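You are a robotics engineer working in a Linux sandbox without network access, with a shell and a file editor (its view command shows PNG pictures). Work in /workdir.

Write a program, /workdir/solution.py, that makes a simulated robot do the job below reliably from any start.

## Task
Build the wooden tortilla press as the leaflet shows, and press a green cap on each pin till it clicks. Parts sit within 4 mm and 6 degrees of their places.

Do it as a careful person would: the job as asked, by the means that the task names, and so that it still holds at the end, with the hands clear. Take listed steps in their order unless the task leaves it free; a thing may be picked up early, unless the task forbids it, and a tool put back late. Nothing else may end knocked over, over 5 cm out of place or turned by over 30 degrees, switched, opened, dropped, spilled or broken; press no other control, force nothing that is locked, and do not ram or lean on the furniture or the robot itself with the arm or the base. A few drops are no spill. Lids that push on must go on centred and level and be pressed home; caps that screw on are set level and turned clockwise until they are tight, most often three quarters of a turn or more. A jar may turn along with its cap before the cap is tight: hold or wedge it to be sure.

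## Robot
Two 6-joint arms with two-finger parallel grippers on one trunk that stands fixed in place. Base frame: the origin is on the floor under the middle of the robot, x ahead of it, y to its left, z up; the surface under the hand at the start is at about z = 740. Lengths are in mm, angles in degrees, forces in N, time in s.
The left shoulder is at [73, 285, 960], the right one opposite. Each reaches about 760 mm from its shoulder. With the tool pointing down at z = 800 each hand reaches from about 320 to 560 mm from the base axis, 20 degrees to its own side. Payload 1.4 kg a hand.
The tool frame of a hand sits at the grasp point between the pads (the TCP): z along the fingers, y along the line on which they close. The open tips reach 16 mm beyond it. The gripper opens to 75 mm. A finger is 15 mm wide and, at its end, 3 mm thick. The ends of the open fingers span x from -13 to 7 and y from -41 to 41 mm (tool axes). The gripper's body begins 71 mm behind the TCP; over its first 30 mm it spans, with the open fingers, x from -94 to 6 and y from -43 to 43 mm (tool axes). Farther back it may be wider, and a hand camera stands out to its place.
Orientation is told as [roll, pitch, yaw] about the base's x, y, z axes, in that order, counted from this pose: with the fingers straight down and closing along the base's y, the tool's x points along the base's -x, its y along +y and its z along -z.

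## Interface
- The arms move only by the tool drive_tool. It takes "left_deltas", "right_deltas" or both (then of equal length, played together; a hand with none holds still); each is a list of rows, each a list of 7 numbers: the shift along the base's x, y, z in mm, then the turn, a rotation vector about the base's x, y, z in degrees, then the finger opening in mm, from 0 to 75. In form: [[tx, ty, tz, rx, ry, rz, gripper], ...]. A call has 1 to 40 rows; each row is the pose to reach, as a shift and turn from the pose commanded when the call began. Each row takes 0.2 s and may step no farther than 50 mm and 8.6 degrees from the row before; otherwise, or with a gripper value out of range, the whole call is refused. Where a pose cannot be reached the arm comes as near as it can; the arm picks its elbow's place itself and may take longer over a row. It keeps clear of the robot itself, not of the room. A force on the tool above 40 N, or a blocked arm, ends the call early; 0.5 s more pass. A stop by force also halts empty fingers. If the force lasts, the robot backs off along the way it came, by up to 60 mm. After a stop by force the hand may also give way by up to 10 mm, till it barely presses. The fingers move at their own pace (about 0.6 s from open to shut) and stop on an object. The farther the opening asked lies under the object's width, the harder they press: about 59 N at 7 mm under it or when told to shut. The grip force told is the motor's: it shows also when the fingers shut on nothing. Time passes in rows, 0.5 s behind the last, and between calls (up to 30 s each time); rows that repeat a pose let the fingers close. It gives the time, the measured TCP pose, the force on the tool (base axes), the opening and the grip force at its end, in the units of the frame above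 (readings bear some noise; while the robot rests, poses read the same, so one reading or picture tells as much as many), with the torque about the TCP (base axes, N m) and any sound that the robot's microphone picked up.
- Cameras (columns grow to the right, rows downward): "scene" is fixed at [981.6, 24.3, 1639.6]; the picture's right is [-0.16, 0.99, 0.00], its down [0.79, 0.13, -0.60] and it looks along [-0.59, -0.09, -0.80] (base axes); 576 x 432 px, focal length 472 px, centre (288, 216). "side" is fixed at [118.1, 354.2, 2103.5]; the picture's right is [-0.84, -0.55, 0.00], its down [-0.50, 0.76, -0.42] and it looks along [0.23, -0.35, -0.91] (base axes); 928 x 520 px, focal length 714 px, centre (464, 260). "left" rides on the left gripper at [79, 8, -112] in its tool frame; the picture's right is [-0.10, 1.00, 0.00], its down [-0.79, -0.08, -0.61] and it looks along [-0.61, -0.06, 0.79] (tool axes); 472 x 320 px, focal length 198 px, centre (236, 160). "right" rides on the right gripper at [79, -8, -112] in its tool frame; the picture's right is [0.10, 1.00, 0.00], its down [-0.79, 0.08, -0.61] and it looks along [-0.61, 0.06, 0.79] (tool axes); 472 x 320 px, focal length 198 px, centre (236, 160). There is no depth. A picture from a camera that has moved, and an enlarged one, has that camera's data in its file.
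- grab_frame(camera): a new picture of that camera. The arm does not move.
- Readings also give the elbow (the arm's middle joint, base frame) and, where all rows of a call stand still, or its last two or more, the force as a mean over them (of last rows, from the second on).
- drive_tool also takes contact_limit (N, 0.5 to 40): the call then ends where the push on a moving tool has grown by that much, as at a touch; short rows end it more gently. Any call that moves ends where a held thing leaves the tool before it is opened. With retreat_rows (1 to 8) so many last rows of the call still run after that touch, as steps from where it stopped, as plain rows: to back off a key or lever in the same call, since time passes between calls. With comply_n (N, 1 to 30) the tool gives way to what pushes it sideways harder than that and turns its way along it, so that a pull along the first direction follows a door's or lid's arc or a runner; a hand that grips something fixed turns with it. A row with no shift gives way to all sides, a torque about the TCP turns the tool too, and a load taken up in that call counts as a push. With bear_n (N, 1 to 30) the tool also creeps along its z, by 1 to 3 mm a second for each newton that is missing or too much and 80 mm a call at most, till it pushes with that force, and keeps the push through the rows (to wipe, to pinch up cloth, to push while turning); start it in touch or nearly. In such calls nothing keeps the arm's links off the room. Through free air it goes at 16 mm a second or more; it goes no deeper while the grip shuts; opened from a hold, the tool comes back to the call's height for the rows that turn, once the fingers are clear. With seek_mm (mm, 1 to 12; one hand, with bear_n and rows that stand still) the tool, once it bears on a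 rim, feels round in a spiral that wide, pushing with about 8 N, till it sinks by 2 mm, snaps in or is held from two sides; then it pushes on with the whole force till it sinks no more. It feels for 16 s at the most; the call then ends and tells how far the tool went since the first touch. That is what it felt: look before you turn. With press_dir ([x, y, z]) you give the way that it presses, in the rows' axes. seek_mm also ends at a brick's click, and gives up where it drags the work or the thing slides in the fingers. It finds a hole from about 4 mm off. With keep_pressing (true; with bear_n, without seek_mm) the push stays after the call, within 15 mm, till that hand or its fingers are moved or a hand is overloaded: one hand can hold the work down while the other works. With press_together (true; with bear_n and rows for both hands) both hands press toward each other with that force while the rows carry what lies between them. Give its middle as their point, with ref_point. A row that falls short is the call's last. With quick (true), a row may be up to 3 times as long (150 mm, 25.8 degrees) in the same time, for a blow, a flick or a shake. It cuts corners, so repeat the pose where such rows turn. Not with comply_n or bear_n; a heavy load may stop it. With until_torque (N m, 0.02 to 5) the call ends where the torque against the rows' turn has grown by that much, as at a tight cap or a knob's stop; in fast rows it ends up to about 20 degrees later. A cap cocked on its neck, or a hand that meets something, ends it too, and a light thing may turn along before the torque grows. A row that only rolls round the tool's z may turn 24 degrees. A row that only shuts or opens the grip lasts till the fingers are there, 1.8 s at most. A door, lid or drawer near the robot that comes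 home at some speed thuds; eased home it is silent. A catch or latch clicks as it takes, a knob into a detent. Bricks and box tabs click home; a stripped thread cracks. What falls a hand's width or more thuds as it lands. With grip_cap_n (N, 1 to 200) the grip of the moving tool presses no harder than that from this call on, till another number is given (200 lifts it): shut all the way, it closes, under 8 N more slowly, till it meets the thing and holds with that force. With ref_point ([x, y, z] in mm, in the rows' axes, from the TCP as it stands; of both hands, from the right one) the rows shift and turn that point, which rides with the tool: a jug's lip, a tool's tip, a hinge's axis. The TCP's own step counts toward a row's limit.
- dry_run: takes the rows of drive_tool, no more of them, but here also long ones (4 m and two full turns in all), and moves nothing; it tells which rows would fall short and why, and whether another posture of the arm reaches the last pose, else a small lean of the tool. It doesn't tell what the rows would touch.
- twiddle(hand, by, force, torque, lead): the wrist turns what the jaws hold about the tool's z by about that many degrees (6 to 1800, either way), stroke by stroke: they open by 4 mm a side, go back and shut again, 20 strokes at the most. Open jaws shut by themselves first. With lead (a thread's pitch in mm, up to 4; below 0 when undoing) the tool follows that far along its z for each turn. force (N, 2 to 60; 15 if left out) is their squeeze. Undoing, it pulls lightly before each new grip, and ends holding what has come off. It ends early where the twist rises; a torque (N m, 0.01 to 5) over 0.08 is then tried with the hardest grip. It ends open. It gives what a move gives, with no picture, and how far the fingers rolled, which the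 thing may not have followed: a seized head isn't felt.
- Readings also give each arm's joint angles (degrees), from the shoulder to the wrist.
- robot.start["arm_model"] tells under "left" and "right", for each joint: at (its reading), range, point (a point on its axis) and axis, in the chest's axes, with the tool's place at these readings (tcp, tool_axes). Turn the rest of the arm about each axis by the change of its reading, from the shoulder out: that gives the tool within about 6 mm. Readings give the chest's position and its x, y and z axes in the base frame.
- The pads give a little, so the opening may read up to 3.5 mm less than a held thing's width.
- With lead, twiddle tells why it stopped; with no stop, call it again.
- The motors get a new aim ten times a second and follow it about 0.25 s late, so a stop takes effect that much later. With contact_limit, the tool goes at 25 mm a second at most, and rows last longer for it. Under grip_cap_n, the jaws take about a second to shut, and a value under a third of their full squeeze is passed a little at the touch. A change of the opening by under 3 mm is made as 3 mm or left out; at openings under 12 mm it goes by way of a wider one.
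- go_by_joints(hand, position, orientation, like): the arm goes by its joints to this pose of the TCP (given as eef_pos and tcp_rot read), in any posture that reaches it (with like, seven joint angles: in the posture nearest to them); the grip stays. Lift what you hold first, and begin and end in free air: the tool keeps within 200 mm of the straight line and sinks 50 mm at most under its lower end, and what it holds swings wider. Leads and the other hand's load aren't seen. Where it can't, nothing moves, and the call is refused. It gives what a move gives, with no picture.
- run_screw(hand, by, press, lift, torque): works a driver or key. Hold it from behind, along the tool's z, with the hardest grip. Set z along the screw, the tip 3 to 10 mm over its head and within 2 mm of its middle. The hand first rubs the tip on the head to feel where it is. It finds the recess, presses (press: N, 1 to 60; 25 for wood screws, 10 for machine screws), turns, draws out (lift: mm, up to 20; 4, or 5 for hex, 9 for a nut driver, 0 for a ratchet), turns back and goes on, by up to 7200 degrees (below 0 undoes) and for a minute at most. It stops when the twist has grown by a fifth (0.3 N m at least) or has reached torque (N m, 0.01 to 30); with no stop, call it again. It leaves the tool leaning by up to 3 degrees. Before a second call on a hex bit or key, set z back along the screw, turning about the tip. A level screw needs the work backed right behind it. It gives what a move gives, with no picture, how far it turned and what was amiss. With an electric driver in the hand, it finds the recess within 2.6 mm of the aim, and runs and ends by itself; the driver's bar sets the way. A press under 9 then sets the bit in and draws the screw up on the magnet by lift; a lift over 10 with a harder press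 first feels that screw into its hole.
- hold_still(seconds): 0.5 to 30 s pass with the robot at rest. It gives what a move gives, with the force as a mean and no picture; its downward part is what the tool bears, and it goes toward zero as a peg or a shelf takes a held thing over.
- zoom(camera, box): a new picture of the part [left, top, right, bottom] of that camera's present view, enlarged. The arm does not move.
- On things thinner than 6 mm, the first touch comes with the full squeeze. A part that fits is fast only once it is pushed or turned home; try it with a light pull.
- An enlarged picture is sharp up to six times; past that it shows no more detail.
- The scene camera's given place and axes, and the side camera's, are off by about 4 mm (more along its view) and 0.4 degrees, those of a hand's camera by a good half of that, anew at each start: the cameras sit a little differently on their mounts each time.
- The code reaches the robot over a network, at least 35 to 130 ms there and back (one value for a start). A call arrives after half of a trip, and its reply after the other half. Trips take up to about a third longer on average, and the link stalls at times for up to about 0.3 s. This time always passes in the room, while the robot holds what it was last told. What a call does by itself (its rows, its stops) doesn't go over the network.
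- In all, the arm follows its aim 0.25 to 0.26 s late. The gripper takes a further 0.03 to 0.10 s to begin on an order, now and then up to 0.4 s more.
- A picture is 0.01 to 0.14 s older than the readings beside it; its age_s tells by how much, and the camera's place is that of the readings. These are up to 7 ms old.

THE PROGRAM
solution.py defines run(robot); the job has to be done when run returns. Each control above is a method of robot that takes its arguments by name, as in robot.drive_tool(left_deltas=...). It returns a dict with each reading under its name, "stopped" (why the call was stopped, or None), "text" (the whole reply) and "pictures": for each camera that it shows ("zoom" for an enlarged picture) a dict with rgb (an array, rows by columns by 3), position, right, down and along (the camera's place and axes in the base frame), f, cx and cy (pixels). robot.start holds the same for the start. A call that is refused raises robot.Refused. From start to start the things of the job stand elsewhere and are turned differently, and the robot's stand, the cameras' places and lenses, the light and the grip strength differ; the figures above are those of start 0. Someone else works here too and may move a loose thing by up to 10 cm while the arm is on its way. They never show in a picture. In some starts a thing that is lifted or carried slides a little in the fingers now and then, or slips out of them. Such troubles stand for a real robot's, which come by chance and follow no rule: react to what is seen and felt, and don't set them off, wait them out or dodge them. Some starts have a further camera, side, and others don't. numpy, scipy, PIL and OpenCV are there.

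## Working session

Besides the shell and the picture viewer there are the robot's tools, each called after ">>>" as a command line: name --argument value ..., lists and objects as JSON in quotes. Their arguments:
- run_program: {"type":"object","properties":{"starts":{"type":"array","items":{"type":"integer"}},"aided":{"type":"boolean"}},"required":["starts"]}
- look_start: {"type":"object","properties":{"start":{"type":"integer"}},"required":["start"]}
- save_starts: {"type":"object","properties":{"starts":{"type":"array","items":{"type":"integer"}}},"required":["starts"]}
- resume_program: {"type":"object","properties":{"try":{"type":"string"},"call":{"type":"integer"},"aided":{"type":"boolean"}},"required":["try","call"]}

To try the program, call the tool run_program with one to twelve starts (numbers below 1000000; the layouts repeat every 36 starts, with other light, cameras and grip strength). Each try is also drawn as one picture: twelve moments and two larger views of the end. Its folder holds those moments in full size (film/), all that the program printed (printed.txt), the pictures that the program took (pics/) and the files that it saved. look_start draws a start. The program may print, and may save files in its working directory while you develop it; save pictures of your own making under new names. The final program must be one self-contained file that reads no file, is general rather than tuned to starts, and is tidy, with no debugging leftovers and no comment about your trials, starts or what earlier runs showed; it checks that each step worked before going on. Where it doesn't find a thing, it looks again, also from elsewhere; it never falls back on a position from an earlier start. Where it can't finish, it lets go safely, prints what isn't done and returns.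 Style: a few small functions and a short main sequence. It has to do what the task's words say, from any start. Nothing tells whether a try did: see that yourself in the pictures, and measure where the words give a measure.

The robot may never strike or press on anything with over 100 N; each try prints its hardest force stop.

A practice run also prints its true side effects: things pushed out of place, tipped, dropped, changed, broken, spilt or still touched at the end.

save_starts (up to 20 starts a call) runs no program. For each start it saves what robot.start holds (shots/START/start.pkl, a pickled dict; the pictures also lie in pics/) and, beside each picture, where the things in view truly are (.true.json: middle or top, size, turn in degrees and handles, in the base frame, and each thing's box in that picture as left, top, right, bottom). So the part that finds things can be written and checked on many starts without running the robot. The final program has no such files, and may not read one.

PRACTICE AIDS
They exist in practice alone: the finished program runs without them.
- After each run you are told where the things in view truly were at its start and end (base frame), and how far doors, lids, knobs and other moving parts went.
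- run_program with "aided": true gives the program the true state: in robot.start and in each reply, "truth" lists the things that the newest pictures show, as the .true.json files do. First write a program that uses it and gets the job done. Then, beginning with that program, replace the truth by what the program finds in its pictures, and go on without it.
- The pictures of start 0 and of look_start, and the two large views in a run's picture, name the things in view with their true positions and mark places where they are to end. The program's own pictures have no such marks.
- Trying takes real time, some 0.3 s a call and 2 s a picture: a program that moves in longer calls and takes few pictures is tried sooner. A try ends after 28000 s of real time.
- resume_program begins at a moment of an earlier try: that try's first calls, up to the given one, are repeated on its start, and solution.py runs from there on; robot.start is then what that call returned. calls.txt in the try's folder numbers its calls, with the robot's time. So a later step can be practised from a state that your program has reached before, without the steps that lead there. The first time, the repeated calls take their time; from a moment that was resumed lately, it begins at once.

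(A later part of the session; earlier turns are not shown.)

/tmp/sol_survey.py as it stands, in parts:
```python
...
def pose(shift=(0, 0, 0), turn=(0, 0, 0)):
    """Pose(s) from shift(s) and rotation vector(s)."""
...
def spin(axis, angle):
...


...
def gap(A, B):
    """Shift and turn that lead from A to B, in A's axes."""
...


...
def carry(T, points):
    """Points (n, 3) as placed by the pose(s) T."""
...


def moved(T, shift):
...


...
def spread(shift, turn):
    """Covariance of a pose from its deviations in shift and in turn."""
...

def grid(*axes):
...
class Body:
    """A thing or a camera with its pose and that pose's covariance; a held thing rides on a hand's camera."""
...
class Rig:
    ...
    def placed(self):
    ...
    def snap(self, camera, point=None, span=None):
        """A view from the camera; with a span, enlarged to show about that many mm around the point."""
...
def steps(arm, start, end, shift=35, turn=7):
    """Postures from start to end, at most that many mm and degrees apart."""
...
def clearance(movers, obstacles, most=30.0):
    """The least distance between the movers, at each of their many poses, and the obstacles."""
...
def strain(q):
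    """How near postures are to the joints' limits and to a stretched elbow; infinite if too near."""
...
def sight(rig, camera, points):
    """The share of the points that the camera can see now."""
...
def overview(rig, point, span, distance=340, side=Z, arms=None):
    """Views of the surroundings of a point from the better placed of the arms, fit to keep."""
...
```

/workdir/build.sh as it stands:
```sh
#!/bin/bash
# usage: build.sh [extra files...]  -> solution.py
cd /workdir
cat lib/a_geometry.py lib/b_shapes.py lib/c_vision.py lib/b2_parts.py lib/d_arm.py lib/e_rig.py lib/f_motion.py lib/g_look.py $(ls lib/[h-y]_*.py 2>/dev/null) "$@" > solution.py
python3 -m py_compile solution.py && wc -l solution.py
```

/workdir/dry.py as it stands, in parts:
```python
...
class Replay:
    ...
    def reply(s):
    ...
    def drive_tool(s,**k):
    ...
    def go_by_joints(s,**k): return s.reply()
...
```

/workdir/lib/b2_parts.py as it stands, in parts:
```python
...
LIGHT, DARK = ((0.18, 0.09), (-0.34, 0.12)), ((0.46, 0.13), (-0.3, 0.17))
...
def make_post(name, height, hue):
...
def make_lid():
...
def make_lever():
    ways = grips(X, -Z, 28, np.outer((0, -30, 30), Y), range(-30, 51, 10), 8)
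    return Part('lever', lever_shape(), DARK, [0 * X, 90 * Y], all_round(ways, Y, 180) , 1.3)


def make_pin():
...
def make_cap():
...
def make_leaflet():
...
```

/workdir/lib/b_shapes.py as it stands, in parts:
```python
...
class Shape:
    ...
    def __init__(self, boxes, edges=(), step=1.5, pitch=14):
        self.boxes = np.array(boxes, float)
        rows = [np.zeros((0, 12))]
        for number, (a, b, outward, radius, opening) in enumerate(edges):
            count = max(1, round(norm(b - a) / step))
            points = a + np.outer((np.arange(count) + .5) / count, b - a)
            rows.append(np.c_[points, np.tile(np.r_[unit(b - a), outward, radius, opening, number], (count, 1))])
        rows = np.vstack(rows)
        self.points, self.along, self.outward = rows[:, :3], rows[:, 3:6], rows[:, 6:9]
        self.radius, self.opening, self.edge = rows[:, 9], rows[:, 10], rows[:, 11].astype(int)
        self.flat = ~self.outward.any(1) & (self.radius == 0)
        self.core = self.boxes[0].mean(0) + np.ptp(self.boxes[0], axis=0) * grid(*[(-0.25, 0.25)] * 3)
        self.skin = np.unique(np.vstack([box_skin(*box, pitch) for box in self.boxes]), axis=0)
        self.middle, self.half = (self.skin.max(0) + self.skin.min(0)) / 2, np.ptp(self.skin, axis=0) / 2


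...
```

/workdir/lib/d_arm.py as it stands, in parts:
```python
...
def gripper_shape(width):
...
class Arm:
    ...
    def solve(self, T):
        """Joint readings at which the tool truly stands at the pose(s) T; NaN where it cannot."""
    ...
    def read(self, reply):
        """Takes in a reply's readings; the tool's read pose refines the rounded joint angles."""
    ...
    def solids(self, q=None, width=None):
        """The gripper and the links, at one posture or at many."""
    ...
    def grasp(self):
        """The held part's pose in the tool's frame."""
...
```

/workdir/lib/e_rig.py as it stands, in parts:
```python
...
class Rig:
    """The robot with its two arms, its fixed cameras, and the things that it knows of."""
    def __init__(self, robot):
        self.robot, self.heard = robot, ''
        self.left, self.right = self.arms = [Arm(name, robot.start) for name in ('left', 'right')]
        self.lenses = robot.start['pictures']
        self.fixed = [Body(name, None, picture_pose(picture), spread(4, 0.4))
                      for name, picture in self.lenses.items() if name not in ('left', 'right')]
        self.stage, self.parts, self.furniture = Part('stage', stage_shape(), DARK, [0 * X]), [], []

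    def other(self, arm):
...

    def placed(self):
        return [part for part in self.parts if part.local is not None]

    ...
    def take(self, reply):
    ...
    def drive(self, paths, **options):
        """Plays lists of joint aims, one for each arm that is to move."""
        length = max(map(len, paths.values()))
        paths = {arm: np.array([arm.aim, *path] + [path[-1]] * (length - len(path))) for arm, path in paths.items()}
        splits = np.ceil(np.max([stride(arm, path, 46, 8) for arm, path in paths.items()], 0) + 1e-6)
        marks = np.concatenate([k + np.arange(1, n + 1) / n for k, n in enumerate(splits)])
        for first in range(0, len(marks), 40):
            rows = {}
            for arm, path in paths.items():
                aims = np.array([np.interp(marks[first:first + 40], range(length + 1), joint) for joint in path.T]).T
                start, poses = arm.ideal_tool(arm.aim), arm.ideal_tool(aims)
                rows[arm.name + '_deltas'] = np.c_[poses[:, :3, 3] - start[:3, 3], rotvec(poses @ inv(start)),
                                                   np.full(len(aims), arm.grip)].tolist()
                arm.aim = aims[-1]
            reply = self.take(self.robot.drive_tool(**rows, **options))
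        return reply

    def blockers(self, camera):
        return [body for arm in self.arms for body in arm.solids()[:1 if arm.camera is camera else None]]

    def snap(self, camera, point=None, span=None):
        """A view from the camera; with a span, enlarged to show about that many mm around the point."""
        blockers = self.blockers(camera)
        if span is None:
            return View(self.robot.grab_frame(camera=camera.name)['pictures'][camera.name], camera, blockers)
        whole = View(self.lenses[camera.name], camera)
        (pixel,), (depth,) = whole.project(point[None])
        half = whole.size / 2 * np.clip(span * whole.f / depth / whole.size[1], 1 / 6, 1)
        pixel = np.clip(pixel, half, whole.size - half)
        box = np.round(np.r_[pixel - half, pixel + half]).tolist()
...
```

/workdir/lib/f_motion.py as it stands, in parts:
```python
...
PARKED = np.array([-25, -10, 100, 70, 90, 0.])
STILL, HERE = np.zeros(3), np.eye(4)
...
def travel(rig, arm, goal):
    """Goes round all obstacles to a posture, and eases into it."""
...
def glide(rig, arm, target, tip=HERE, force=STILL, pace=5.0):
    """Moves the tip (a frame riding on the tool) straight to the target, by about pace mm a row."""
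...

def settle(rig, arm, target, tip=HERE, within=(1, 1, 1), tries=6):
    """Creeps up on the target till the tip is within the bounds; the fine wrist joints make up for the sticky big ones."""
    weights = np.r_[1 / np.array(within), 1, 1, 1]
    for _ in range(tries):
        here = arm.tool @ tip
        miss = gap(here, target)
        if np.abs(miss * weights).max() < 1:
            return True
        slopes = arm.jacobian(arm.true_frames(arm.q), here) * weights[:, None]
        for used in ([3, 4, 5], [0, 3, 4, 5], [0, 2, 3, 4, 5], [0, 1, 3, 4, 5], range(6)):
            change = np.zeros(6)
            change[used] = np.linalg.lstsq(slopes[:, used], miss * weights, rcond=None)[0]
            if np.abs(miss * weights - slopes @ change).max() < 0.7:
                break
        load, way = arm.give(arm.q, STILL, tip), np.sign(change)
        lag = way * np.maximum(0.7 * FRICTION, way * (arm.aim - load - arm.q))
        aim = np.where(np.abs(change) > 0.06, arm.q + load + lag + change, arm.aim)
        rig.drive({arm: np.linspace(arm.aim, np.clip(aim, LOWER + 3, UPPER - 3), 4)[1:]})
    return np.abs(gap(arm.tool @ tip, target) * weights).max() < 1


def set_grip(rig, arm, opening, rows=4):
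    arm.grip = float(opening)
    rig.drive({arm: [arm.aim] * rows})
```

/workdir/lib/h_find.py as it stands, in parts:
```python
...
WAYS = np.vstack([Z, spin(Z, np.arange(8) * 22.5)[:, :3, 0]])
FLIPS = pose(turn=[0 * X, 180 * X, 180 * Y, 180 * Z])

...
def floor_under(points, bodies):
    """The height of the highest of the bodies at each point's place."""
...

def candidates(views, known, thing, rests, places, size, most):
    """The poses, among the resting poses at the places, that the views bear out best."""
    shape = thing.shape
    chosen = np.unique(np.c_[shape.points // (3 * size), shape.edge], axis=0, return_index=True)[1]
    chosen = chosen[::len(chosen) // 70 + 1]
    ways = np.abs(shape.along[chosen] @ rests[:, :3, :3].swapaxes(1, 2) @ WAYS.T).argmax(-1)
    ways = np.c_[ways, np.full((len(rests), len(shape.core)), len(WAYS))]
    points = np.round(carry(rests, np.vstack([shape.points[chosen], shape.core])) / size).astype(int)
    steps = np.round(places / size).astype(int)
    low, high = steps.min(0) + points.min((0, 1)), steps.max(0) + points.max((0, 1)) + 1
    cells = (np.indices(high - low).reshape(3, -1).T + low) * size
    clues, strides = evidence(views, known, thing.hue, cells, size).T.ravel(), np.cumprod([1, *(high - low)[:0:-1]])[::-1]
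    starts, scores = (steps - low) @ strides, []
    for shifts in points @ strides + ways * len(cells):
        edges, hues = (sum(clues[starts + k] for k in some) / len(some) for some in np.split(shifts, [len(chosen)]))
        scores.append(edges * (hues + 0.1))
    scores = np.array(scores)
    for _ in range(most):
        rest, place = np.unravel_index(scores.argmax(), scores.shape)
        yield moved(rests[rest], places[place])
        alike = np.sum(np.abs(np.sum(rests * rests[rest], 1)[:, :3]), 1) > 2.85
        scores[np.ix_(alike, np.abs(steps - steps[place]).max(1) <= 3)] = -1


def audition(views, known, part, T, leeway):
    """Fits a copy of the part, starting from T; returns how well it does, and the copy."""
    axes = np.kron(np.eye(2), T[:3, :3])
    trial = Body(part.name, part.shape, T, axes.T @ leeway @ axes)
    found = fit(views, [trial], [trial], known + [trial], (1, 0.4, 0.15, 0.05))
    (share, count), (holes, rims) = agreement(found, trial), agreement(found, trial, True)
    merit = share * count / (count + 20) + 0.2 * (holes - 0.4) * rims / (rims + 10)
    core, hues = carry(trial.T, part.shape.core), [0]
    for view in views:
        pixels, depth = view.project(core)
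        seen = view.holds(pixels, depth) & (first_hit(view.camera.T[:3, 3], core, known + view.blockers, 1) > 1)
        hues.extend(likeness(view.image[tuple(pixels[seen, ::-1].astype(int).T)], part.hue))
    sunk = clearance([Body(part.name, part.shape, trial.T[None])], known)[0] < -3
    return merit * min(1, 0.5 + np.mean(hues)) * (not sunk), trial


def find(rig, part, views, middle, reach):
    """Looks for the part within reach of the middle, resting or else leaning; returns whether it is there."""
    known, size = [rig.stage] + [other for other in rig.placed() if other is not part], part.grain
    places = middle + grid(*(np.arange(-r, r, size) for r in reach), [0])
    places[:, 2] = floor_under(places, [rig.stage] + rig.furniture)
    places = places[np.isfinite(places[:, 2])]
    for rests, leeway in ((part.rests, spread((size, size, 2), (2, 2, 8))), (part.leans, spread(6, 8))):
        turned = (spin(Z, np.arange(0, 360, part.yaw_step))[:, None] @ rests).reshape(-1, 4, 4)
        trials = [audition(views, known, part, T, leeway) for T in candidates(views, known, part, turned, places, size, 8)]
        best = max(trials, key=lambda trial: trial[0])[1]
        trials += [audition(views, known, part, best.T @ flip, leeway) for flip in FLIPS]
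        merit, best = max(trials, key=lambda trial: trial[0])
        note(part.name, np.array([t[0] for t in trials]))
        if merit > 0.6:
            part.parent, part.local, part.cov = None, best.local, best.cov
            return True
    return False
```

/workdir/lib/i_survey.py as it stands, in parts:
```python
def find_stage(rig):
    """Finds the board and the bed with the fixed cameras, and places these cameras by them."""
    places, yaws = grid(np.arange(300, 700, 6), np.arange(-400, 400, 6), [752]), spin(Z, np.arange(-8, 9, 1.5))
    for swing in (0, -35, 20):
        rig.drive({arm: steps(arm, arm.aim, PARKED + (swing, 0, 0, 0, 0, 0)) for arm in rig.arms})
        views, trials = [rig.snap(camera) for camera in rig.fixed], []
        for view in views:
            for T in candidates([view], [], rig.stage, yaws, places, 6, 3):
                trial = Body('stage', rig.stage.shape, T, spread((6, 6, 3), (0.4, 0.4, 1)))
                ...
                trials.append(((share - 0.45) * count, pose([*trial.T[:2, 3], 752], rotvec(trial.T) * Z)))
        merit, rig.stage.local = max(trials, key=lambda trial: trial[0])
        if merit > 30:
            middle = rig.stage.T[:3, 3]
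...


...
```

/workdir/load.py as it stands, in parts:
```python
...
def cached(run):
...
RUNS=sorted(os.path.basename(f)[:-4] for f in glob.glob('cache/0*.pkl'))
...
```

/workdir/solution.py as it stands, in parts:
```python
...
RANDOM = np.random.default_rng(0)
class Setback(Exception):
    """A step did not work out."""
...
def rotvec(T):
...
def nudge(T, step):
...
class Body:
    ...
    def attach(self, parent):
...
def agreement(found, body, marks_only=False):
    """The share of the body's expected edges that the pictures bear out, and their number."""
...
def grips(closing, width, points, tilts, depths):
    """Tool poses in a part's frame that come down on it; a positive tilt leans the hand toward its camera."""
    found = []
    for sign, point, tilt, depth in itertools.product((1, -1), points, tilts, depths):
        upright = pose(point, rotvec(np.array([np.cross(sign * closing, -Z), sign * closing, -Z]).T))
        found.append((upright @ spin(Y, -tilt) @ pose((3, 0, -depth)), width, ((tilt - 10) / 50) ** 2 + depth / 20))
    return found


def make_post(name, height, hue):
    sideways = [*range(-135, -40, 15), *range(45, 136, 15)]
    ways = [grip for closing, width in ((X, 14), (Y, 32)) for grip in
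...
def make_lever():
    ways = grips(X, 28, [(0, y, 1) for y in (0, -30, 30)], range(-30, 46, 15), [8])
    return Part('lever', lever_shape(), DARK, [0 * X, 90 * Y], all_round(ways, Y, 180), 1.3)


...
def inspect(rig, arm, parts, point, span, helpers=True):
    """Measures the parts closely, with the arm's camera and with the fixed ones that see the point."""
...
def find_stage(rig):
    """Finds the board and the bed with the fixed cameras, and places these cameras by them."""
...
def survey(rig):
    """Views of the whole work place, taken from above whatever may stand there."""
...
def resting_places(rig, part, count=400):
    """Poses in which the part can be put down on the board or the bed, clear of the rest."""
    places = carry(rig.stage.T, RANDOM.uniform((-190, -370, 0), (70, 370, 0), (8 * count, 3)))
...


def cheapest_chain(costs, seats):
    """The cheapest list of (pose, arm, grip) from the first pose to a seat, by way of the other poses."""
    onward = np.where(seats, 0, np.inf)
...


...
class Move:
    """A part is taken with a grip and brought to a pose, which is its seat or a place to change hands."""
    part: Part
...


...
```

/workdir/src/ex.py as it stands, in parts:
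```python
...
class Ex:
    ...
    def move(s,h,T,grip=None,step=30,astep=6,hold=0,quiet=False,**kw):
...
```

View /workdir/m.png

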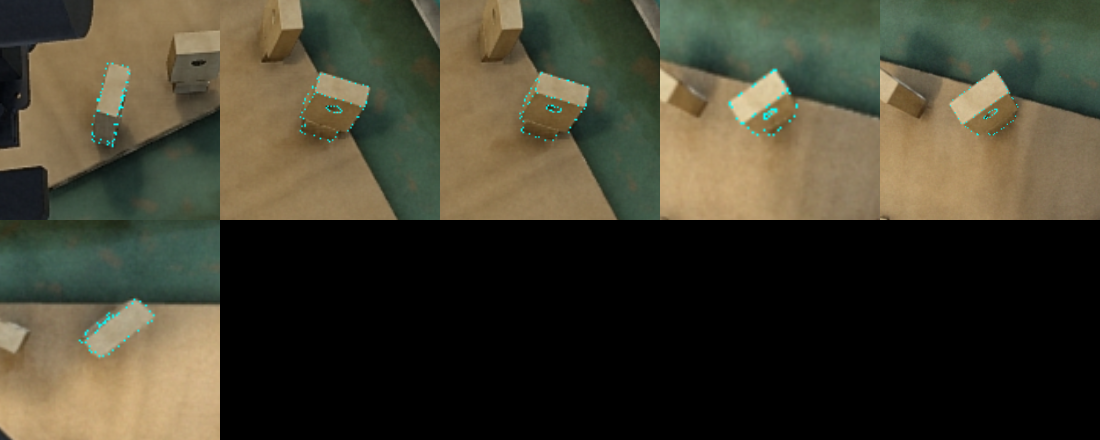

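```bash
cd /workdir; python3 - <<'EOF'
s=open('lib/h_find.py').read()
s=s.replace('''    for _ in range(most):
        rest, place = np.unravel_index(scores.argmax(), scores.shape)
        yield moved(rests[rest], places[place])
        alike = np.sum(np.abs(np.sum(rests * rests[rest], 1)[:, :3]), 1) > 2.85
        scores[np.ix_(alike, np.abs(steps - steps[place]).max(1) <= 3)] = -1
''','''    found = []
    while len(found) < most and scores.max() > 0:
        rest, place = np.unravel_index(scores.argmax(), scores.shape)
        T = moved(rests[rest], places[place])
        alike = np.sum(np.abs(np.sum(rests * rests[rest], 1)[:, :3]), 1) > 2.85
        scores[np.ix_(alike, np.abs(steps - steps[place]).max(1) <= 2)] = -1
        found += [T] * (not sunk(shape, T, known, 5))
    return found
''')
s=s.replace('''def candidates(''','''def sunk(shape, T, bodies, depth):
    return bool(clearance([Body('', shape, T[None])], bodies)[0] < -depth)


def candidates(''')
s=s.replace('''    sunk = clearance([Body(part.name, part.shape, trial.T[None])], known)[0] < -3
    return merit * min(1, 0.5 + np.mean(hues)) * (not sunk), trial
''','''    return merit * min(1, 0.5 + np.mean(hues)) * (not sunk(part.shape, trial.T, known, 3)), trial
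''')
a=s.index('def find(rig')
s=s[:a]+'''def find(rig, part, views, middle, reach):
    """The likeliest pose of the part within reach of the middle, resting or else leaning, with its merit."""
    known, size = [rig.stage] + [other for other in rig.placed() if other is not part], part.grain
    places = middle * (1, 1, 0) + grid(*(np.arange(-r, r, size) for r in reach), [0])
    places[:, 2] = floor_under(places, [rig.stage] + rig.furniture)
    places, trials = places[np.isfinite(places[:, 2])], [(0, Body(part.name, None, pose(middle)))]
    for rests, leeway in ((part.rests, spread((size, size, 2), (2, 2, 8))), (part.leans, spread(6, 8))):
        turned = (spin(Z, np.arange(0, 360, part.yaw_step))[:, None] @ rests).reshape(-1, 4, 4)
        if len(places) and best_of(trials)[0] < CONVINCING:
            trials += [audition(views, known, part, T, leeway) for T in candidates(views, known, part, turned, places, size, 12)]
            trials += [audition(views, known, part, best_of(trials)[1].T @ flip, leeway) for flip in FLIPS]
    merit, best = best_of(trials)
    hole = part.shape.points[part.shape.flat].sum(0, keepdims=True) / max(1, part.shape.flat.sum())
    rivals = [m for m, t in trials[-len(FLIPS):] if norm(carry(t.T, hole) - carry(best.T, hole)) > 10]
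    note(part.name, np.array([t[0] for t in trials]), max(rivals, default=0))
    return best, merit, merit - max(rivals, default=0)


def best_of(trials):
    return max(trials, key=lambda trial: trial[0])


def locate(rig, part, middle, reach, views=()):
    """Looks for the part, from ever more sides, till it is clear where and which way round it lies."""
    views, focus, span = list(views), middle, 2 * min(*reach, 170) + 2 * part.shape.half.max()
    for side in (Z, Z - X, Z + X, Z - Y, Z + Y):
        if not views or side is not Z:
            views += [rig.snap(camera, focus, span) for camera in rig.fixed if sight(rig, camera, focus[None] + 30 * Z)]
            views += overview(rig, focus, span, max(200, 0.9 * span), side)
        best, merit, lead = find(rig, part, views, middle, reach)
        if merit > CONVINCING:
            part.parent, part.local, part.cov = None, best.local, best.cov
            middle, focus, reach, span = best.T[:3, 3], best.T[:3, 3], (12, 12), 50 + 2 * part.shape.half.max()
            if lead > 0.06:
                return True
        elif merit > 0.4:
            focus = best.T[:3, 3]
    return merit > CONVINCING


'''
s=s.replace("FLIPS = pose","CONVINCING = 0.6  # the merit from which a find counts\nFLIPS = pose")
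open('lib/h_find.py','w').write(s)
s=open('lib/i_survey.py').read()
s=s.replace("merit, rig.stage.local = max(trials, key=lambda trial: trial[0])","merit, rig.stage.local = best_of(trials)")
open('lib/i_survey.py','w').write(s)
EOF
cat > mkworld.py <<'EOF'
exec(open('load.py').read())
def note(*a): pass
def fresh(): return [make_leaflet(),make_lid(),make_lever(),make_pin(),make_pin(),make_cap(),make_cap()]+[make_post(*a) for a in [('tall',99.8,DARK)]*2+[('short',74.6,LIGHT)]*2]
for run in sys.argv[1:] or RUNS:
    rig,views,th=cached(run);S=rig.stage.T;rig.parts=fresh();out=[];t0=time.time()
    for p in rig.parts:
        best,merit,lead=find(rig,p,views,*((carry(S,[(260,0,0)])[0],(100,250)) if p.name=='leaflet' else (carry(S,[(0,-50,0)])[0],(240,480))))
        if merit<.6: out.append(f'MISSING {p.name} {merit:.2f}');continue
        p.local=best.local
        c=carry(p.T,[p.shape.middle])[0];m=[x['p']-c for x in th if {'pin':'hinge'}.get(p.name,p.name) in x['name']]
        out.append(f"{p.name[:3]} {min(map(norm,m),default=0):.0f}/{merit:.2f}"+('?'*int(lead<.06)))
    print(run,*out,round(time.time()-t0),flush=True);pickle.dump((S,[p.local for p in rig.parts]),open(f'cache/w{run}.pkl','wb'))
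EOF
export OMP_NUM_THREADS=1 OPENBLAS_NUM_THREADS=1; R=($(ls cache/0*.pkl | xargs -n1 basename | sed 's/.pkl//')); (python3 mkworld.py ${R[@]:0:7} > /tmp/a.txt 2>&1 &  python3 mkworld.py ${R[@]:7} > /tmp/b.txt 2>&1; wait); cat /tmp/a.txt /tmp/b.txt
```

```text
015_start38 lea 0/0.86 lid 1/0.81 lev 1/0.93 pin 0/0.80 pin 0/0.80 cap 0/0.84 cap 0/0.86 tal 1/0.87 tal 1/0.85 sho 1/0.85 sho 1/0.82 36
015_start40 lea 0/0.84 lid 1/0.91 lev 1/0.95 pin 0/0.86 pin 1/0.84 cap 1/0.87? cap 1/0.81? tal 1/0.89 tal 0/0.85 sho 2/0.89 sho 1/0.85 39
015_start42 lea 0/0.83 lid 1/0.92 lev 0/0.91 pin 0/0.75 pin 0/0.75 cap 1/0.84? cap 1/0.82 tal 1/0.79 tal 0/0.78 sho 1/0.80 sho 1/0.77 37
015_start43 lea 0/0.82 lid 1/0.92 lev 1/0.92? pin 0/0.88 pin 0/0.85 cap 1/0.88? cap 1/0.86? tal 1/0.91 tal 1/0.89 sho 1/0.91 sho 2/0.86 40
015_start45 lea 20/0.83 lid 1/0.91 lev 1/0.94? pin 0/0.83 pin 0/0.79 cap 0/0.86 cap 0/0.79 tal 1/0.85 tal 1/0.83 sho 1/0.87 sho 1/0.84 41
015_start47 lea 0/0.84 lid 1/0.87 lev 1/0.93? pin 0/0.81 pin 0/0.80 cap 0/0.86? cap 0/0.87? tal 1/0.88 tal 1/0.86 sho 1/0.88 sho 1/0.81 40
015_start75 lea 0/0.82 lid 1/0.93 lev 1/0.95 pin 1/0.82 pin 0/0.82 cap 0/0.85 cap 0/0.79 tal 1/0.89 tal 1/0.80 sho 1/0.87 sho 1/0.84 52
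015_start77 lea 0/0.81 lid 1/0.76 lev 1/0.92? pin 0/0.80 pin 1/0.73 cap 1/0.86 cap 1/0.87? tal 0/0.91 tal 2/0.87 sho 1/0.77 sho 2/0.77 36
016_start36 lea 0/0.87 lid 1/0.92 lev 1/0.88? pin 0/0.85 pin 0/0.78 cap 1/0.87? cap 0/0.87? tal 1/0.94 tal 1/0.90 sho 1/0.85 sho 1/0.77 40
016_start49 lea 0/0.82 lid 1/0.94 lev 0/0.90 pin 0/0.80 pin 0/0.79 cap 0/0.74 cap 0/0.71 tal 0/0.88 tal 1/0.75 sho 1/0.88 sho 4/0.69 38
016_start50 lea 0/0.72 lid 1/0.81 lev 1/0.85 pin 0/0.80 pin 0/0.80 cap 1/0.89 cap 1/0.79? tal 1/0.87 tal 1/0.78 sho 1/0.88 sho 3/0.76 39
016_start51 lea 0/0.71 lid 1/0.73 lev 1/0.61? pin 0/0.83 pin 0/0.83 cap 1/0.90 cap 1/0.88 tal 0/0.90 tal 2/0.69 sho 1/0.89 sho 1/0.75 38
016_start52 lea 20/0.75 lid 1/0.68 lev 1/0.85? pin 0/0.84 pin 0/0.79 cap 0/0.85 cap 0/0.86 tal 1/0.87 tal 1/0.84 sho 1/0.84 sho 1/0.85 40
016_start53 lea 0/0.79 lid 1/0.91 lev 1/0.93? pin 0/0.82 pin 1/0.79 cap 0/0.85? cap 1/0.83 tal 1/0.91 tal 0/0.82 sho 1/0.86 sho 2/0.81 41
```

```bash
cd /workdir; sed -i 's/^CONVINCING = 0.6 /CONVINCING = 0.57 /' lib/h_find.py; cat > lib/j_plan.py <<'EOF'
# ---------------------------------------------------------------- planning

BACK = pose(-45 * Z)  # where the tool stands before it takes hold and after it lets go
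LIFT = 45 * Z
SLACK = 13  # by which the fingers open wider than what they take


@dataclasses.dataclass
class Move:
    """A part is taken with a grip and brought to a pose, which is its seat or a place to change hands."""
    cost: float
    part: Part
    arm: Arm
    grip: np.ndarray
    width: float
    target: np.ndarray
    final: bool


def reach_costs(rig, grips, poses, ways_out):
    """For each pose of a part, each arm and each grip: how hard it is to hold it there, to come and to go."""
    tools = poses[:, None] @ grips
    corners = np.vstack([grid(*box.T) for box in gripper_shape(40).boxes])
    lowest = (tools[..., 2, :3] @ corners.T).min(-1) + tools[..., 2, 3]
    floors = floor_under(poses[:, :3, 3], [rig.stage] + rig.furniture)
    possible = lowest > np.r_[floors[0] - 30, floors[1:]][:, None]
    costs = np.full((len(poses), 2, len(grips)), np.inf)
    for side, arm in enumerate(rig.arms):
        stages = tools, tools @ BACK, moved(tools, ways_out[:, None])
        costs[:, side][possible] = sum(strain(arm.solve(T[possible])) for T in stages) / 2
    return costs


def crowding(rig, arm, part, tool, width, way_out):
    """A cost that rises as the room for the arm runs out when it holds the part with the tool at that pose."""
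    things = [thing for thing in rig.things() if thing is not part]
    shut = arm.solids(arm.solve(moved(tool, np.outer((0, 0.2, 0.5, 1), way_out))), width)
    wide = arm.solids(arm.solve(np.array([tool, tool @ pose(-20 * Z), tool @ BACK])), width + SLACK)
    room = min(clearance(shut, things).min(), clearance(wide, things).min())
    return 1.5 / (room + 1) if room > -0.3 else np.inf


def resting_places(rig, part, count):
    """Poses in which the part can be put down on the board or the bed, clear of the rest."""
    draw = np.random.default_rng(rig.setbacks)
    places = carry(rig.stage.T, draw.uniform((-190, -370, 0), (70, 370, 0), (4000, 3)))
    places[:, 2] = floor_under(places, [rig.stage])
    poses = pose(places, np.outer(draw.uniform(0, 360, len(places)), Z)) @ draw.choice(part.rests, len(places))
    feet = carry(poses, part.shape.middle + part.shape.half * grid(*[(-0.7, 0.7)] * 3))
    poses = poses[(np.abs(floor_under(feet.reshape(-1, 3), [rig.stage]).reshape(-1, 8) - places[:, 2:]) < 1).all(1)]
    poses = poses[clearance([Body('', part.shape, moved(poses, 6 * Z))], [rig.stage]) > 5]
    return poses[clearance([Body('', part.shape, poses)], [p for p in rig.placed() if p is not part]) > 12][:count]


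def cheapest_chain(costs, seats):
    """The cheapest list of (pose, arm, grip) from the first pose to a seat, by way of the other poses."""
    onward = np.where(seats, 0, np.inf)
    for _ in range(3):
        carried = (costs + onward[:, None, None]).min(0)
        onward = np.where(seats, 0, 3 + (costs + carried).min((1, 2)))
        onward[0] = np.inf
    carried, chain, at = (costs + onward[:, None, None]).min(0), [], 0
    while not seats[at] and np.isfinite((costs[at] + carried).min()) and len(chain) < 8:
        side, grip = np.unravel_index((costs[at] + carried).argmin(), carried.shape)
        chain += [(at, side, grip), (at := (costs[:, side, grip] + onward).argmin(), side, grip)]
    return chain if seats[at] else []


def plan(rig, part, job, stopovers):
    """The first move of the cheapest way to bring the part to its seat, with so many places to change hands at."""
    holder = rig.holder(part)
    grips, widths, extras = part.grips, part.widths, part.costs
    if holder:
        grips, widths, extras = np.r_[grips, [inv(holder.grasp())]], np.r_[widths, holder.width], np.r_[extras, 0]
    seats = job.seats(rig, part)
    poses = np.concatenate([[part.T], seats, resting_places(rig, part, stopovers)])
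    is_seat = np.isin(np.arange(len(poses)) - 1, range(len(seats)))
    ways_out = np.where(is_seat[:, None], job.way_out(rig), LIFT)
    ways_out[0] = job.way_out(rig) if job.engages(rig, part) else LIFT
    costs, checked = reach_costs(rig, grips, poses, ways_out) + is_seat[:, None, None] * extras + 0.5, set()
    if holder:
        checked.add(start := (0, rig.arms.index(holder), len(grips) - 1))
        costs[0], costs[start] = np.inf, 0
    while len(checked) < 600 and (chain := cheapest_chain(costs, is_seat)):
        if checked.issuperset(chain):
            at, side, grip = chain[1]
            cost = sum(costs[link] + 1.5 for link in chain)
            note('plan', part.name, cost, [(int(a), int(s), int(g)) for a, s, g in chain], len(checked))
            return Move(cost, part, rig.arms[side], grips[grip], widths[grip], poses[at], is_seat[at])
        for at, side, grip in set(chain) - checked:
            costs[at, side, grip] += crowding(rig, rig.arms[side], part, poses[at] @ grips[grip], widths[grip], ways_out[at]) - 0.5
        checked.update(chain)
    return None


def best_move(rig, parts, job):
    """The cheapest first move for any of the parts."""
    for stopovers in (0, 300):
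        moves = [move for part in parts if (move := plan(rig, part, job, stopovers))]
        best = min(moves, key=lambda move: move.cost, default=None)
        if best and best.cost < 7:
            break
    return best


EOF
cat > lib/k_jobs.py <<'EOF'
# ---------------------------------------------------------------- the steps of the leaflet

@dataclasses.dataclass
class Job:
    """One part's place in the press, in the bed's frame."""
    name: str
    place: tuple
    turns: np.ndarray  # the turns that leave the part as it was
    way: np.ndarray  # along which it goes in
    depth: float  # how far it goes from first touch to its place
    lead: tuple  # its point that goes in first
    leeway: tuple  # how far it may be off its place, in mm and degrees
    part: Part = None

    def seat(self, rig):
        return rig.stage.T @ pose(self.place)

    def seats(self, rig, part):
        turns = self.turns
        if self.way[0] and rig.holder(part):
            turns = spin(X, np.arange(0, 360, 15))
        return self.seat(rig) @ pose(-3 * self.way * abs(self.way[0])) @ turns

    def way_out(self, rig):
        return -(self.depth + 12) * (rig.stage.T[:3, :3] @ self.way)

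    def miss(self, rig, part):
        """Shift and turn from the place to the part."""
        misses = gap(self.seat(rig), part.T @ self.turns)
        return misses[norm(misses[:, 3:], axis=1).argmin()] * (1, 1, 1, 1 - abs(self.way[0]), 1, 1)

    def engages(self, rig, part):
        miss = self.miss(rig, part)
        return norm(np.cross(miss[:3], self.way)) < 10 and abs(miss[:3] @ self.way) < self.depth and norm(miss[3:]) < 15


def leaflet_steps():
    half, eighth = spin(Z, np.array([0, 180])), spin(X, np.arange(0, 360, 22.5))
    posts = [Job(name, (x, y, 4.2 + height / 2), half, -Z, 23.8, (0, 0, -height / 2), (2.5, 2.5, 1.5, 4, 4, 4))
             for x in (21.8, -21.8) for name, y, height in (('tall post', -112, 99.8), ('short post', 112, 74.6))]
    lid = Job('lid', (0, 0, 28), half[:1], -Z, 29.3, (0, 112, 21.5), (2.5, 1.4, 2, 2, 2, 2))
    lever = Job('lever', (0, 11.5, 86), spin(Y, np.array([0, 180])), -Z, 30, (0, -123.5, 0), (2.5, 1.4, 2, 2, 4, 2))
    axes = (112, 61.3), (-112, 86.3)
    pins = [Job('pin', (-0.8, *axis), eighth, X, 72, (44, 0, 0), (3, 3, 3, 5, 5, 5)) for axis in axes]
    caps = [Job('cap', (38.5, *axis), eighth, -X, 14, (-9.3, 0, 0), (3, 3, 3, 5, 5, 5)) for axis in axes]
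    return [*posts, lid, pins[0], lever, pins[1], *caps]


EOF
python3 - <<'EOF'
s=open('lib/e_rig.py').read()
s=s.replace("self.robot, self.heard = robot, ''","self.robot, self.heard, self.setbacks = robot, '', 0")
s=s.replace('''    def placed(self):''','''    def holder(self, part):
        return next((arm for arm in self.arms if arm.held is part), None)

    def placed(self):''')
open('lib/e_rig.py','w').write(s)
s=open('lib/b2_parts.py').read()
s+='''def make_parts():
    posts = [make_post(*kind) for kind in [('tall post', 99.8, DARK)] * 2 + [('short post', 74.6, LIGHT)] * 2]
    return [make_leaflet(), make_lid(), make_lever(), make_pin(), make_pin(), make_cap(), make_cap(), *posts]


'''
s=s.replace("180) , 1.3","180), 1.3")
open('lib/b2_parts.py','w').write(s)
EOF
cat > t11.py <<'EOF'
exec(open('load.py').read())
N=[];note=lambda *a:N.append(a)
def world(run):
    rig,views,th=cached(run);S,L=pickle.load(open(f'cache/w{run}.pkl','rb'));rig.setbacks=0
    rig.parts=make_parts()
    for p,l in zip(rig.parts,L): p.local=l
    return rig
if __name__=='__main__':
  for run in sys.argv[1:] or RUNS:
    rig=world(run);out=[];t=time.time();used=[]
    for job in leaflet_steps():
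        parts=[p for p in rig.parts if p.name==job.name and p not in used];m=best_move(rig,parts,job)
        p=m.part if m else parts[0];used.append(p);p.local=job.seat(rig)
        out.append(job.name[:3]+(f' {m.arm.name[0]}{m.cost:.1f}' if m else ' NONE'))
    print(run[4:],rig.stage.T[:2,3].round(),' | '.join(out),round(time.time()-t),flush=True)
EOF
cat > par.sh <<'EOF'
#!/bin/bash
# usage: par.sh script.py  -> runs it on all cached worlds with two processes
export OMP_NUM_THREADS=1 OPENBLAS_NUM_THREADS=1; R=($(ls cache/0*.pkl | xargs -n1 basename | sed 's/.pkl//')); h=$(( ${#R[@]} / 2 ))
python3 $1 ${R[@]:0:$h} > /tmp/a.txt 2>&1 &  python3 $1 ${R[@]:$h} > /tmp/b.txt 2>&1; wait; cat /tmp/a.txt /tmp/b.txt
EOF
chmod +x par.sh; ./par.sh t11.py
```

```text
start38 [492. -48.] tal r3.2 | sho r3.5 | tal r3.3 | sho r3.3 | lid l6.6 | pin r4.5 | lev r3.8 | pin r4.5 | cap r8.1 | cap r3.9 4
start40 [496. 153.] tal r3.6 | sho l3.2 | tal r3.8 | sho l3.7 | lid l3.9 | pin l4.2 | lev l4.0 | pin l4.1 | cap l4.0 | cap r4.0 1
start42 [438. -44.] tal r3.2 | sho r3.4 | tal r3.5 | sho r3.4 | lid l3.3 | pin r4.6 | lev l7.5 | pin r4.7 | cap r4.1 | cap r4.0 2
start43 [543.  57.] tal r3.3 | sho l3.8 | tal r3.3 | sho NONE | lid l7.6 | pin r4.3 | lev r4.2 | pin r4.3 | cap l4.3 | cap r4.0 1
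start45 [442. 206.] tal r3.5 | sho l3.2 | tal r5.1 | sho l3.3 | lid l3.3 | pin l4.4 | lev l3.9 | pin l4.2 | cap l3.8 | cap r3.9 1
start47 [546. -92.] tal r3.3 | sho l3.5 | tal r4.9 | sho NONE | lid l3.8 | pin r4.1 | lev r8.0 | pin r4.1 | cap r8.1 | cap r8.8 2
start75 [535. -93.] tal r3.3 | sho r3.5 | tal r3.9 | sho r3.4 | lid l3.8 | pin r4.2 | lev r4.2 | pin r4.3 | cap r8.1 | cap r4.2 2
start77 [541.   2.] tal r3.7 | sho r4.0 | tal r10.8 | sho r4.2 | lid NONE | pin r4.3 | lev r4.1 | pin r4.3 | cap r8.4 | cap r4.0 3
start36 [545. -98.] tal r3.3 | sho r3.5 | tal r3.3 | sho l3.5 | lid l3.8 | pin r4.1 | lev r4.2 | pin r4.3 | cap r8.1 | cap r4.1 3
start49 [491. 159.] tal l3.3 | sho l3.2 | tal l3.4 | sho l3.4 | lid l4.3 | pin l4.3 | lev l4.1 | pin l4.1 | cap l4.0 | cap r4.0 1
start50 [493. -42.] tal r3.3 | sho r3.5 | tal r3.5 | sho r9.3 | lid l3.5 | pin r4.4 | lev r3.8 | pin r4.5 | cap r7.9 | cap r3.8 3
start51 [486. -37.] tal r3.3 | sho r3.6 | tal r8.8 | sho r3.4 | lid l6.9 | pin r4.2 | lev NONE | pin r4.2 | cap r8.0 | cap r4.0 3
start52 [494.  58.] tal r3.3 | sho r4.1 | tal r3.5 | sho r3.9 | lid l4.7 | pin r4.3 | lev l5.0 | pin r4.4 | cap l4.2 | cap r3.8 1
start53 [544.   7.] tal r3.3 | sho r6.4 | tal r3.4 | sho r11.8 | lid l6.4 | pin r4.3 | lev l6.5 | pin r4.3 | cap r8.4 | cap r4.0 4
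```

```bash
cd /workdir; python3 - <<'EOF'
s=open('lib/b_shapes.py').read()
s=s.replace('''        self.core =''','''        self.hole = self.points[self.flat].sum(0, keepdims=True) / max(1, self.flat.sum())
        self.core =''')
open('lib/b_shapes.py','w').write(s)
s=open('lib/h_find.py').read()
s=s.replace('''    hole = part.shape.points[part.shape.flat].sum(0, keepdims=True) / max(1, part.shape.flat.sum())
''','').replace("norm(carry(t.T, hole) - carry(best.T, hole))","norm(carry(t.T - best.T, part.shape.hole))")
open('lib/h_find.py','w').write(s)
s=open('lib/k_jobs.py').read()
s=s.replace('''    part: Part = None

    def seat(self, rig):
        return rig.stage.T @ pose(self.place)
''','''    hosts: tuple = ()  # the jobs whose parts take this one
    part: Part = None

    def seat(self, rig):
        shifts = [carry(host.part.T - rig.stage.T @ pose(host.place), host.part.shape.hole)[0] for host in self.hosts]
        return moved(rig.stage.T @ pose(self.place), sum(shifts, STILL) / max(1, len(shifts)))
''')
a=s.index("    lid = Job(")
s=s[:a]+'''    tall, short = posts[::2], posts[1::2]
    lid = Job('lid', (0, 0, 28), half[:1], -Z, 29.3, (0, 112, 33.6), (2.5, 1.4, 2, 2, 2, 2), short)
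    lever = Job('lever', (0, 11.5, 86), spin(Y, np.array([0, 180])), -Z, 30, (0, -123.5, 0), (2.5, 1.4, 2, 2, 4, 2), tall)
    pins = [Job('pin', (-0.8, y, z), eighth, X, 72, (44, 0, 0), (3, 3, 3, 5, 5, 5), hosts)
            for y, z, hosts in ((112, 61.3, short), (-112, 86.3, tall))]
    caps = [Job('cap', (38.5, *pin.place[1:]), eighth, -X, 14, (-9.3, 0, 0), pin.leeway, [pin]) for pin in pins]
    return [*posts, lid, pins[0], lever, pins[1], *caps]


'''
open('lib/k_jobs.py','w').write(s)
s=open('lib/f_motion.py').read()
s=s.replace("within=(1, 1, 1), tries=6","within=(1, 1, 1, 1, 1, 1), tries=6").replace("weights = np.r_[1 / np.array(within), 1, 1, 1]","weights = 1 / np.array(within)")
s=s.replace('''def set_grip(rig, arm, opening, rows=4):
    arm.grip = float(opening)
    rig.drive({arm: [arm.aim] * rows})
''','''def set_grip(rig, arm, opening):
    arm.grip = float(min(opening, 75))
    rig.drive({arm: [arm.aim] * 4})


def park(rig, arm):
    if norm(arm.q - PARKED) > 10:
        travel(rig, arm, PARKED)
''')
open('lib/f_motion.py','w').write(s)
s=open('lib/e_rig.py').read()
s=s.replace('''            reply = self.take(self.robot.drive_tool(**rows, **options))
        return reply
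''','''            reply = self.take(self.robot.drive_tool(**rows, **options))
            if reply['stopped']:
                note('STOPPED', reply['stopped'], [line for line in reply['text'].split('\\n') if not line.startswith(('left_', 'right_', 'chest'))])
                for arm in paths:
                    self.regain(arm, reply)
                raise Setback(reply['stopped'])
        return reply

    def regain(self, arm, reply):
        """After a call that ended early, makes the arm aim at where it is."""
        arm.aim = arm.q
        self.take(self.robot.go_by_joints(hand=arm.name, position=list(reply[arm.name + '_eef_pos']),
                                          orientation=list(reply[arm.name + '_tcp_rot'])))
''')
open('lib/e_rig.py','w').write(s)
EOF
cat > lib/l_handle.py <<'EOF'
# ---------------------------------------------------------------- handling

def confirm(rig, arm, part, doubt, point=None, hosts=()):
    """Measures the part anew, within the doubt, along with the parts that are to take it."""
    span = 110 if point is not None else 60 + 2 * part.shape.half.max()
    before, part.cov = part.local, part.cov + doubt
    for host in hosts:
        host.cov = host.cov + spread(0.3, 0.4)
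    share, count = agreement(inspect(rig, arm, [part, *hosts], part.T[:3, 3] if point is None else point, span), part)
    note('  confirm', part.name, share, count, gap(before, part.local), np.sqrt(np.diag(part.cov)))
    if share < 0.55 or count < 25:
        part.local = before
        raise Setback(f'the {part.name} is not where it should be')


def slippage(arm):
    """How far the held part may have slid and swung between the fingers."""
    axes = np.kron(np.eye(2), arm.grasp()[:3, :3])
    return axes.T @ spread((2.5, 0.7, 2.5), (0.8, 4, 0.8)) @ axes


def pick(rig, move, way_out):
    arm, part = move.arm, move.part
    park(rig, rig.other(arm))
    arm.grip = move.width + SLACK
    travel(rig, arm, arm.solve(part.T @ move.grip @ BACK))
    confirm(rig, arm, part, spread(2.5, 2.5))
    glide(rig, arm, part.T @ move.grip)
    settle(rig, arm, part.T @ move.grip, within=(1.5, 1.2, 1.2, 1.5, 1.5, 1.5))
    note('  arrive', gap(part.T @ move.grip, arm.tool))
    set_grip(rig, arm, 0)
    note('  width', arm.width)
    if abs(arm.width - move.width) > 4:
        raise Setback(f'the fingers missed the {part.name}')
    part.local = arm.tool @ inv(nudge(move.grip, gap(move.grip, inv(part.T) @ arm.tool) * (1, 0, 1, 0, 1, 0)))
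    part.attach(arm.camera)
    arm.held, part.cov = part, spread(1, 0.7)
    glide(rig, arm, moved(arm.tool, way_out), pace=7)
    confirm(rig, arm, part, slippage(arm))


def release(rig, arm):
    """Lets the support take the held part, opens the fingers and draws them back."""
    part, arm.held = arm.held, None
    rig.drive({arm: np.linspace(arm.aim, arm.q, 3)[1:]})
    part.attach(None)
    tool = arm.tool
    set_grip(rig, arm, arm.width + SLACK)
    glide(rig, arm, tool @ BACK)


def put_down(rig, arm, target):
    part = arm.held
    travel(rig, arm, arm.solve(moved(target, 25 * Z) @ inv(arm.grasp())))
    confirm(rig, arm, part, slippage(arm))
    glide(rig, arm, moved(target, 3 * Z), arm.grasp())
    settle(rig, arm, moved(target, 3 * Z), arm.grasp(), (3, 3, 3, 1, 1, 1))
    glide(rig, arm, moved(part.T, (target[2, 3] - part.T[2, 3] - 1.5) * Z), arm.grasp(), pace=2)
    release(rig, arm)
    confirm(rig, arm, part, spread(2, 2))


def insert(rig, arm, job, turn):
    """Lines the held part up with its place and slides it in; where it catches, backs off, looks and tries again."""
    part, way, lead = arm.held, rig.stage.T[:3, :3] @ job.way, pose(job.lead)
    hosts, fine = [host.part for host in job.hosts], min(1, 50 / part.shape.half.max())

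    def goal(left):
        return moved(job.seat(rig) @ turn @ lead, -left * way)

    def tip():
        return arm.grasp() @ lead

    def left():
        return (goal(0) - part.T @ lead)[:3, 3] @ way

    travel(rig, arm, arm.solve(goal(job.depth + 12) @ inv(tip())))
    confirm(rig, arm, part, slippage(arm), goal(job.depth)[:3, 3], hosts)
    ahead = job.depth + 3
    for stalls in range(10):
        glide(rig, arm, goal(ahead), tip(), pace=3)
        confirm(rig, arm, part, slippage(arm) / 9, goal(job.depth)[:3, 3], hosts)
        aside = np.cross(way, RANDOM.normal(0, 0.25 * min(stalls, 4), 3))
        ok = settle(rig, arm, moved(goal(ahead), aside), tip(), (0.6, 0.6, 0.8, fine, fine, fine))
        note('  lined up', ok, gap(goal(0), part.T @ lead), aside)
        force = way * min(stalls, 5) * (ahead < job.depth)
        while (before := left()) > 0.8:
            glide(rig, arm, moved(goal(max(before - 7.5, -1.5)), aside), tip(), force, 2)
            note('    step', gap(goal(0), part.T @ lead))
            if before - left() < min(4.5, before - 0.8):
                break
        if left() < 2.5:
            return
        ahead = min(left() + 3, job.depth + 3)
    raise Setback(f'the {part.name} does not go in')


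def bring(rig, job, parts):
    """Takes one of the parts to the job's place, changing the grip on the way where that is needed."""
    for _ in range(8):
        held = [part for part in parts if rig.holder(part)]
        move = best_move(rig, held or parts, job)
        if move is None:
            raise Setback(f'no way to take the {job.name}')
        parts = [move.part]
        if not held:
            pick(rig, move, job.way_out(rig) if job.engages(rig, move.part) else LIFT)
        elif move.final:
            return move
        else:
            put_down(rig, move.arm, move.target)
    raise Setback(f'no good grip on the {job.name}')


def fit_part(rig, job, parts):
    move = bring(rig, job, parts)
    arm, part = move.arm, move.part
    insert(rig, arm, job, pose(turn=rotvec(inv(job.seat(rig)) @ move.target)))
    release(rig, arm)
    confirm(rig, arm, part, spread(1.5, 1.5), hosts=[host.part for host in job.hosts])
    note('  miss', job.name, job.miss(rig, part))
    if (np.abs(job.miss(rig, part)) > job.leeway).any():
        raise Setback(f'the {part.name} does not sit right')
    part.local = min(part.T @ job.turns, key=lambda T: norm(gap(job.seat(rig), T)[3:]))
    job.part = part


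def find_parts(rig):
    views = survey(rig)
    rig.parts = make_parts()
    for part in rig.parts:
        middle, reach = ((260, 0, 0), (100, 250)) if part.name == 'leaflet' else ((0, -50, 0), (240, 480))
        locate(rig, part, carry(rig.stage.T, [middle])[0], reach, views)


EOF
cat > xe.py <<'EOF'
def run(robot):
    rig=resume(robot)
    if rig is None:
        rig=Rig(robot);find_stage(rig);find_parts(rig);rig.jobs=leaflet_steps()
        rig.drive({rig.right:steps(rig.right,rig.right.aim,rig.right.aim+(5,0,0,0,0,0))});r=rig.drive({rig.right:[rig.right.aim]*2});q=rig.right.q
        rig.regain(rig.right,r);note('regain',rig.right.q-q,rig.heard[-900:].split('\n')[-4:]);checkpoint(rig,'found')
    for job in rig.jobs[:8]:
        if job.part: continue
        for attempt in range(2):
            note('JOB',job.name,job.place)
            try: fit_part(rig,job,[p for p in rig.placed() if p.name==job.name and all(j.part is not p for j in rig.jobs)]);break
            except Setback as e:
                note('SETBACK',e)
                if 'sit right' not in str(e): return
        else: return
        checkpoint(rig,job.name)
EOF
cat > devlog.py <<'EOF'
import pickle as _pickle,sys as _sys,types as _types,os as _os,copy as _copy
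class _Logged:
    def __init__(s,r):
        s._r=r;s.start=r.start;s.Refused=r.Refused;s._f=open('log.pkl','wb');_pickle.dump(s._pack(r.start),s._f);s.calls=0
    def _pack(s,d):
        d=dict(d)
        if d.get('pictures'): d['pictures']={k:dict(p,rgb=None) for k,p in d['pictures'].items()}
        return d
    def __getattr__(s,n):
        def call(**k):
            s.calls+=1;_calls[0]=s.calls
            try: r=getattr(s._r,n)(**k)
            except s._r.Refused as e:
                _pickle.dump((n,k,str(e)),s._f);s._f.flush();raise
            _pickle.dump((n,k,s._pack(r)),s._f);s._f.flush();return r
        return call
_notes=[None];_calls=[0]
def note(*a):
    if _notes[0] is None: _notes[0]=open(globals().get('NOTES','notes.txt'),'w')
    with np.printoptions(precision=1,suppress=True,linewidth=250): print(_calls[0],*[round(float(x),2) if isinstance(x,(float,np.floating)) else x for x in a],file=_notes[0],flush=True)
_G=globals()
class _P(_pickle.Pickler):
    def persistent_id(s,o):
        if isinstance(o,type) and _G.get(o.__name__) is o and o.__name__ in('Rig','Arm','Body','Part','Shape','Job','View'): return o.__name__
        if isinstance(o,_Logged) or type(o).__name__=='Replay': return 'None'
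    def reducer_override(s,o):
        if type(o).__name__ in('Rig','Arm','Body','Part','Shape','Job','View'): return object.__new__,(type(o),),o.__dict__
        return NotImplemented
class _U(_pickle.Unpickler):
    def persistent_load(s,n): return _G.get(n)
def _key(r): return '%.1f_%.1f_%.1f'%(r['time'],r['left_eef_pos'][0],r['right_eef_pos'][0])
def checkpoint(rig,tag):
    if type(rig.robot).__name__=='Replay': rig.robot.hold_still(seconds=.5);return
    r=rig.robot.hold_still(seconds=.5);rig.heard='';rig.calls=rig.robot.calls
    lenses=rig.lenses;rig.lenses={k:dict(p,rgb=np.zeros(p['rgb'].shape,np.uint8)[:,:,:1]) for k,p in lenses.items()}
    import gzip
    with gzip.open(f'ck_{_key(r)}.pkl','wb') as f: _P(f).dump(rig)
    rig.lenses=lenses;note('CHECKPOINT',tag,r['time'])
def resume(robot):
    import glob,gzip
    if robot.start['time']<.3: return None
    rig=_U(gzip.open(glob.glob(f'/workdir/runs/*/ck_{_key(robot.start)}.pkl')[0])).load();rig.robot=robot;robot.calls=_calls[0]=rig.calls
    for p,q in zip(rig.parts,make_parts()): p.__dict__.update({k:v for k,v in q.__dict__.items() if k not in('local','cov','parent')})
    jobs=leaflet_steps()
    for j,o in zip(jobs,rig.jobs): j.part=o.part
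    rig.jobs=jobs
    return rig
_run=run
def run(robot): _run(robot if type(robot).__name__=='Replay' else _Logged(robot))
EOF
sed -i 's/rig.heard\[-900:\].split(.\\n.)\[-4:\]/rig.heard.split("chest axes")[-2:]/' xe.py
./build.sh xe.py devlog.py && python3 - <<'EOF'
# checkpoint round trip, offline
import pickle,gzip,io
G={'NOTES':'/tmp/notes.txt'};exec(compile(open('/workdir/solution.py').read(),'solution.py','exec'),G)
class R: start=pickle.load(open('/workdir/shots/0/start.pkl','rb'))
rig=G['Rig'](R());rig.robot=None;rig.parts=G['make_parts']();rig.jobs=G['leaflet_steps']();f=io.BytesIO();G['_P'](f).dump(rig);f.seek(0);r=G['_U'](f).load();print(type(r),r.jobs[4].hosts[0] is r.jobs[1],len(f.getvalue()))
EOF
./par.sh t11.py 2>&1 | tail -3
```

```text
1447 solution.py
<class 'Rig'> True 4520516
    shifts = [carry(host.part.T - rig.stage.T @ pose(host.place), host.part.shape.hole)[0] for host in self.hosts]
                    ^^^^^^^^^^^
AttributeError: 'NoneType' object has no attribute 'T'
```

```bash
cd /workdir; sed -i 's/p.local=job.seat(rig)$/p.local=job.seat(rig);job.part=p/' t11.py; python3 t11.py 015_start40
```

```text
start40 [496. 153.] tal r3.6 | sho l3.2 | tal r3.8 | sho l3.7 | lid l3.9 | pin l4.2 | lev l4.0 | pin l4.1 | cap l4.0 | cap r4.0 1
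```

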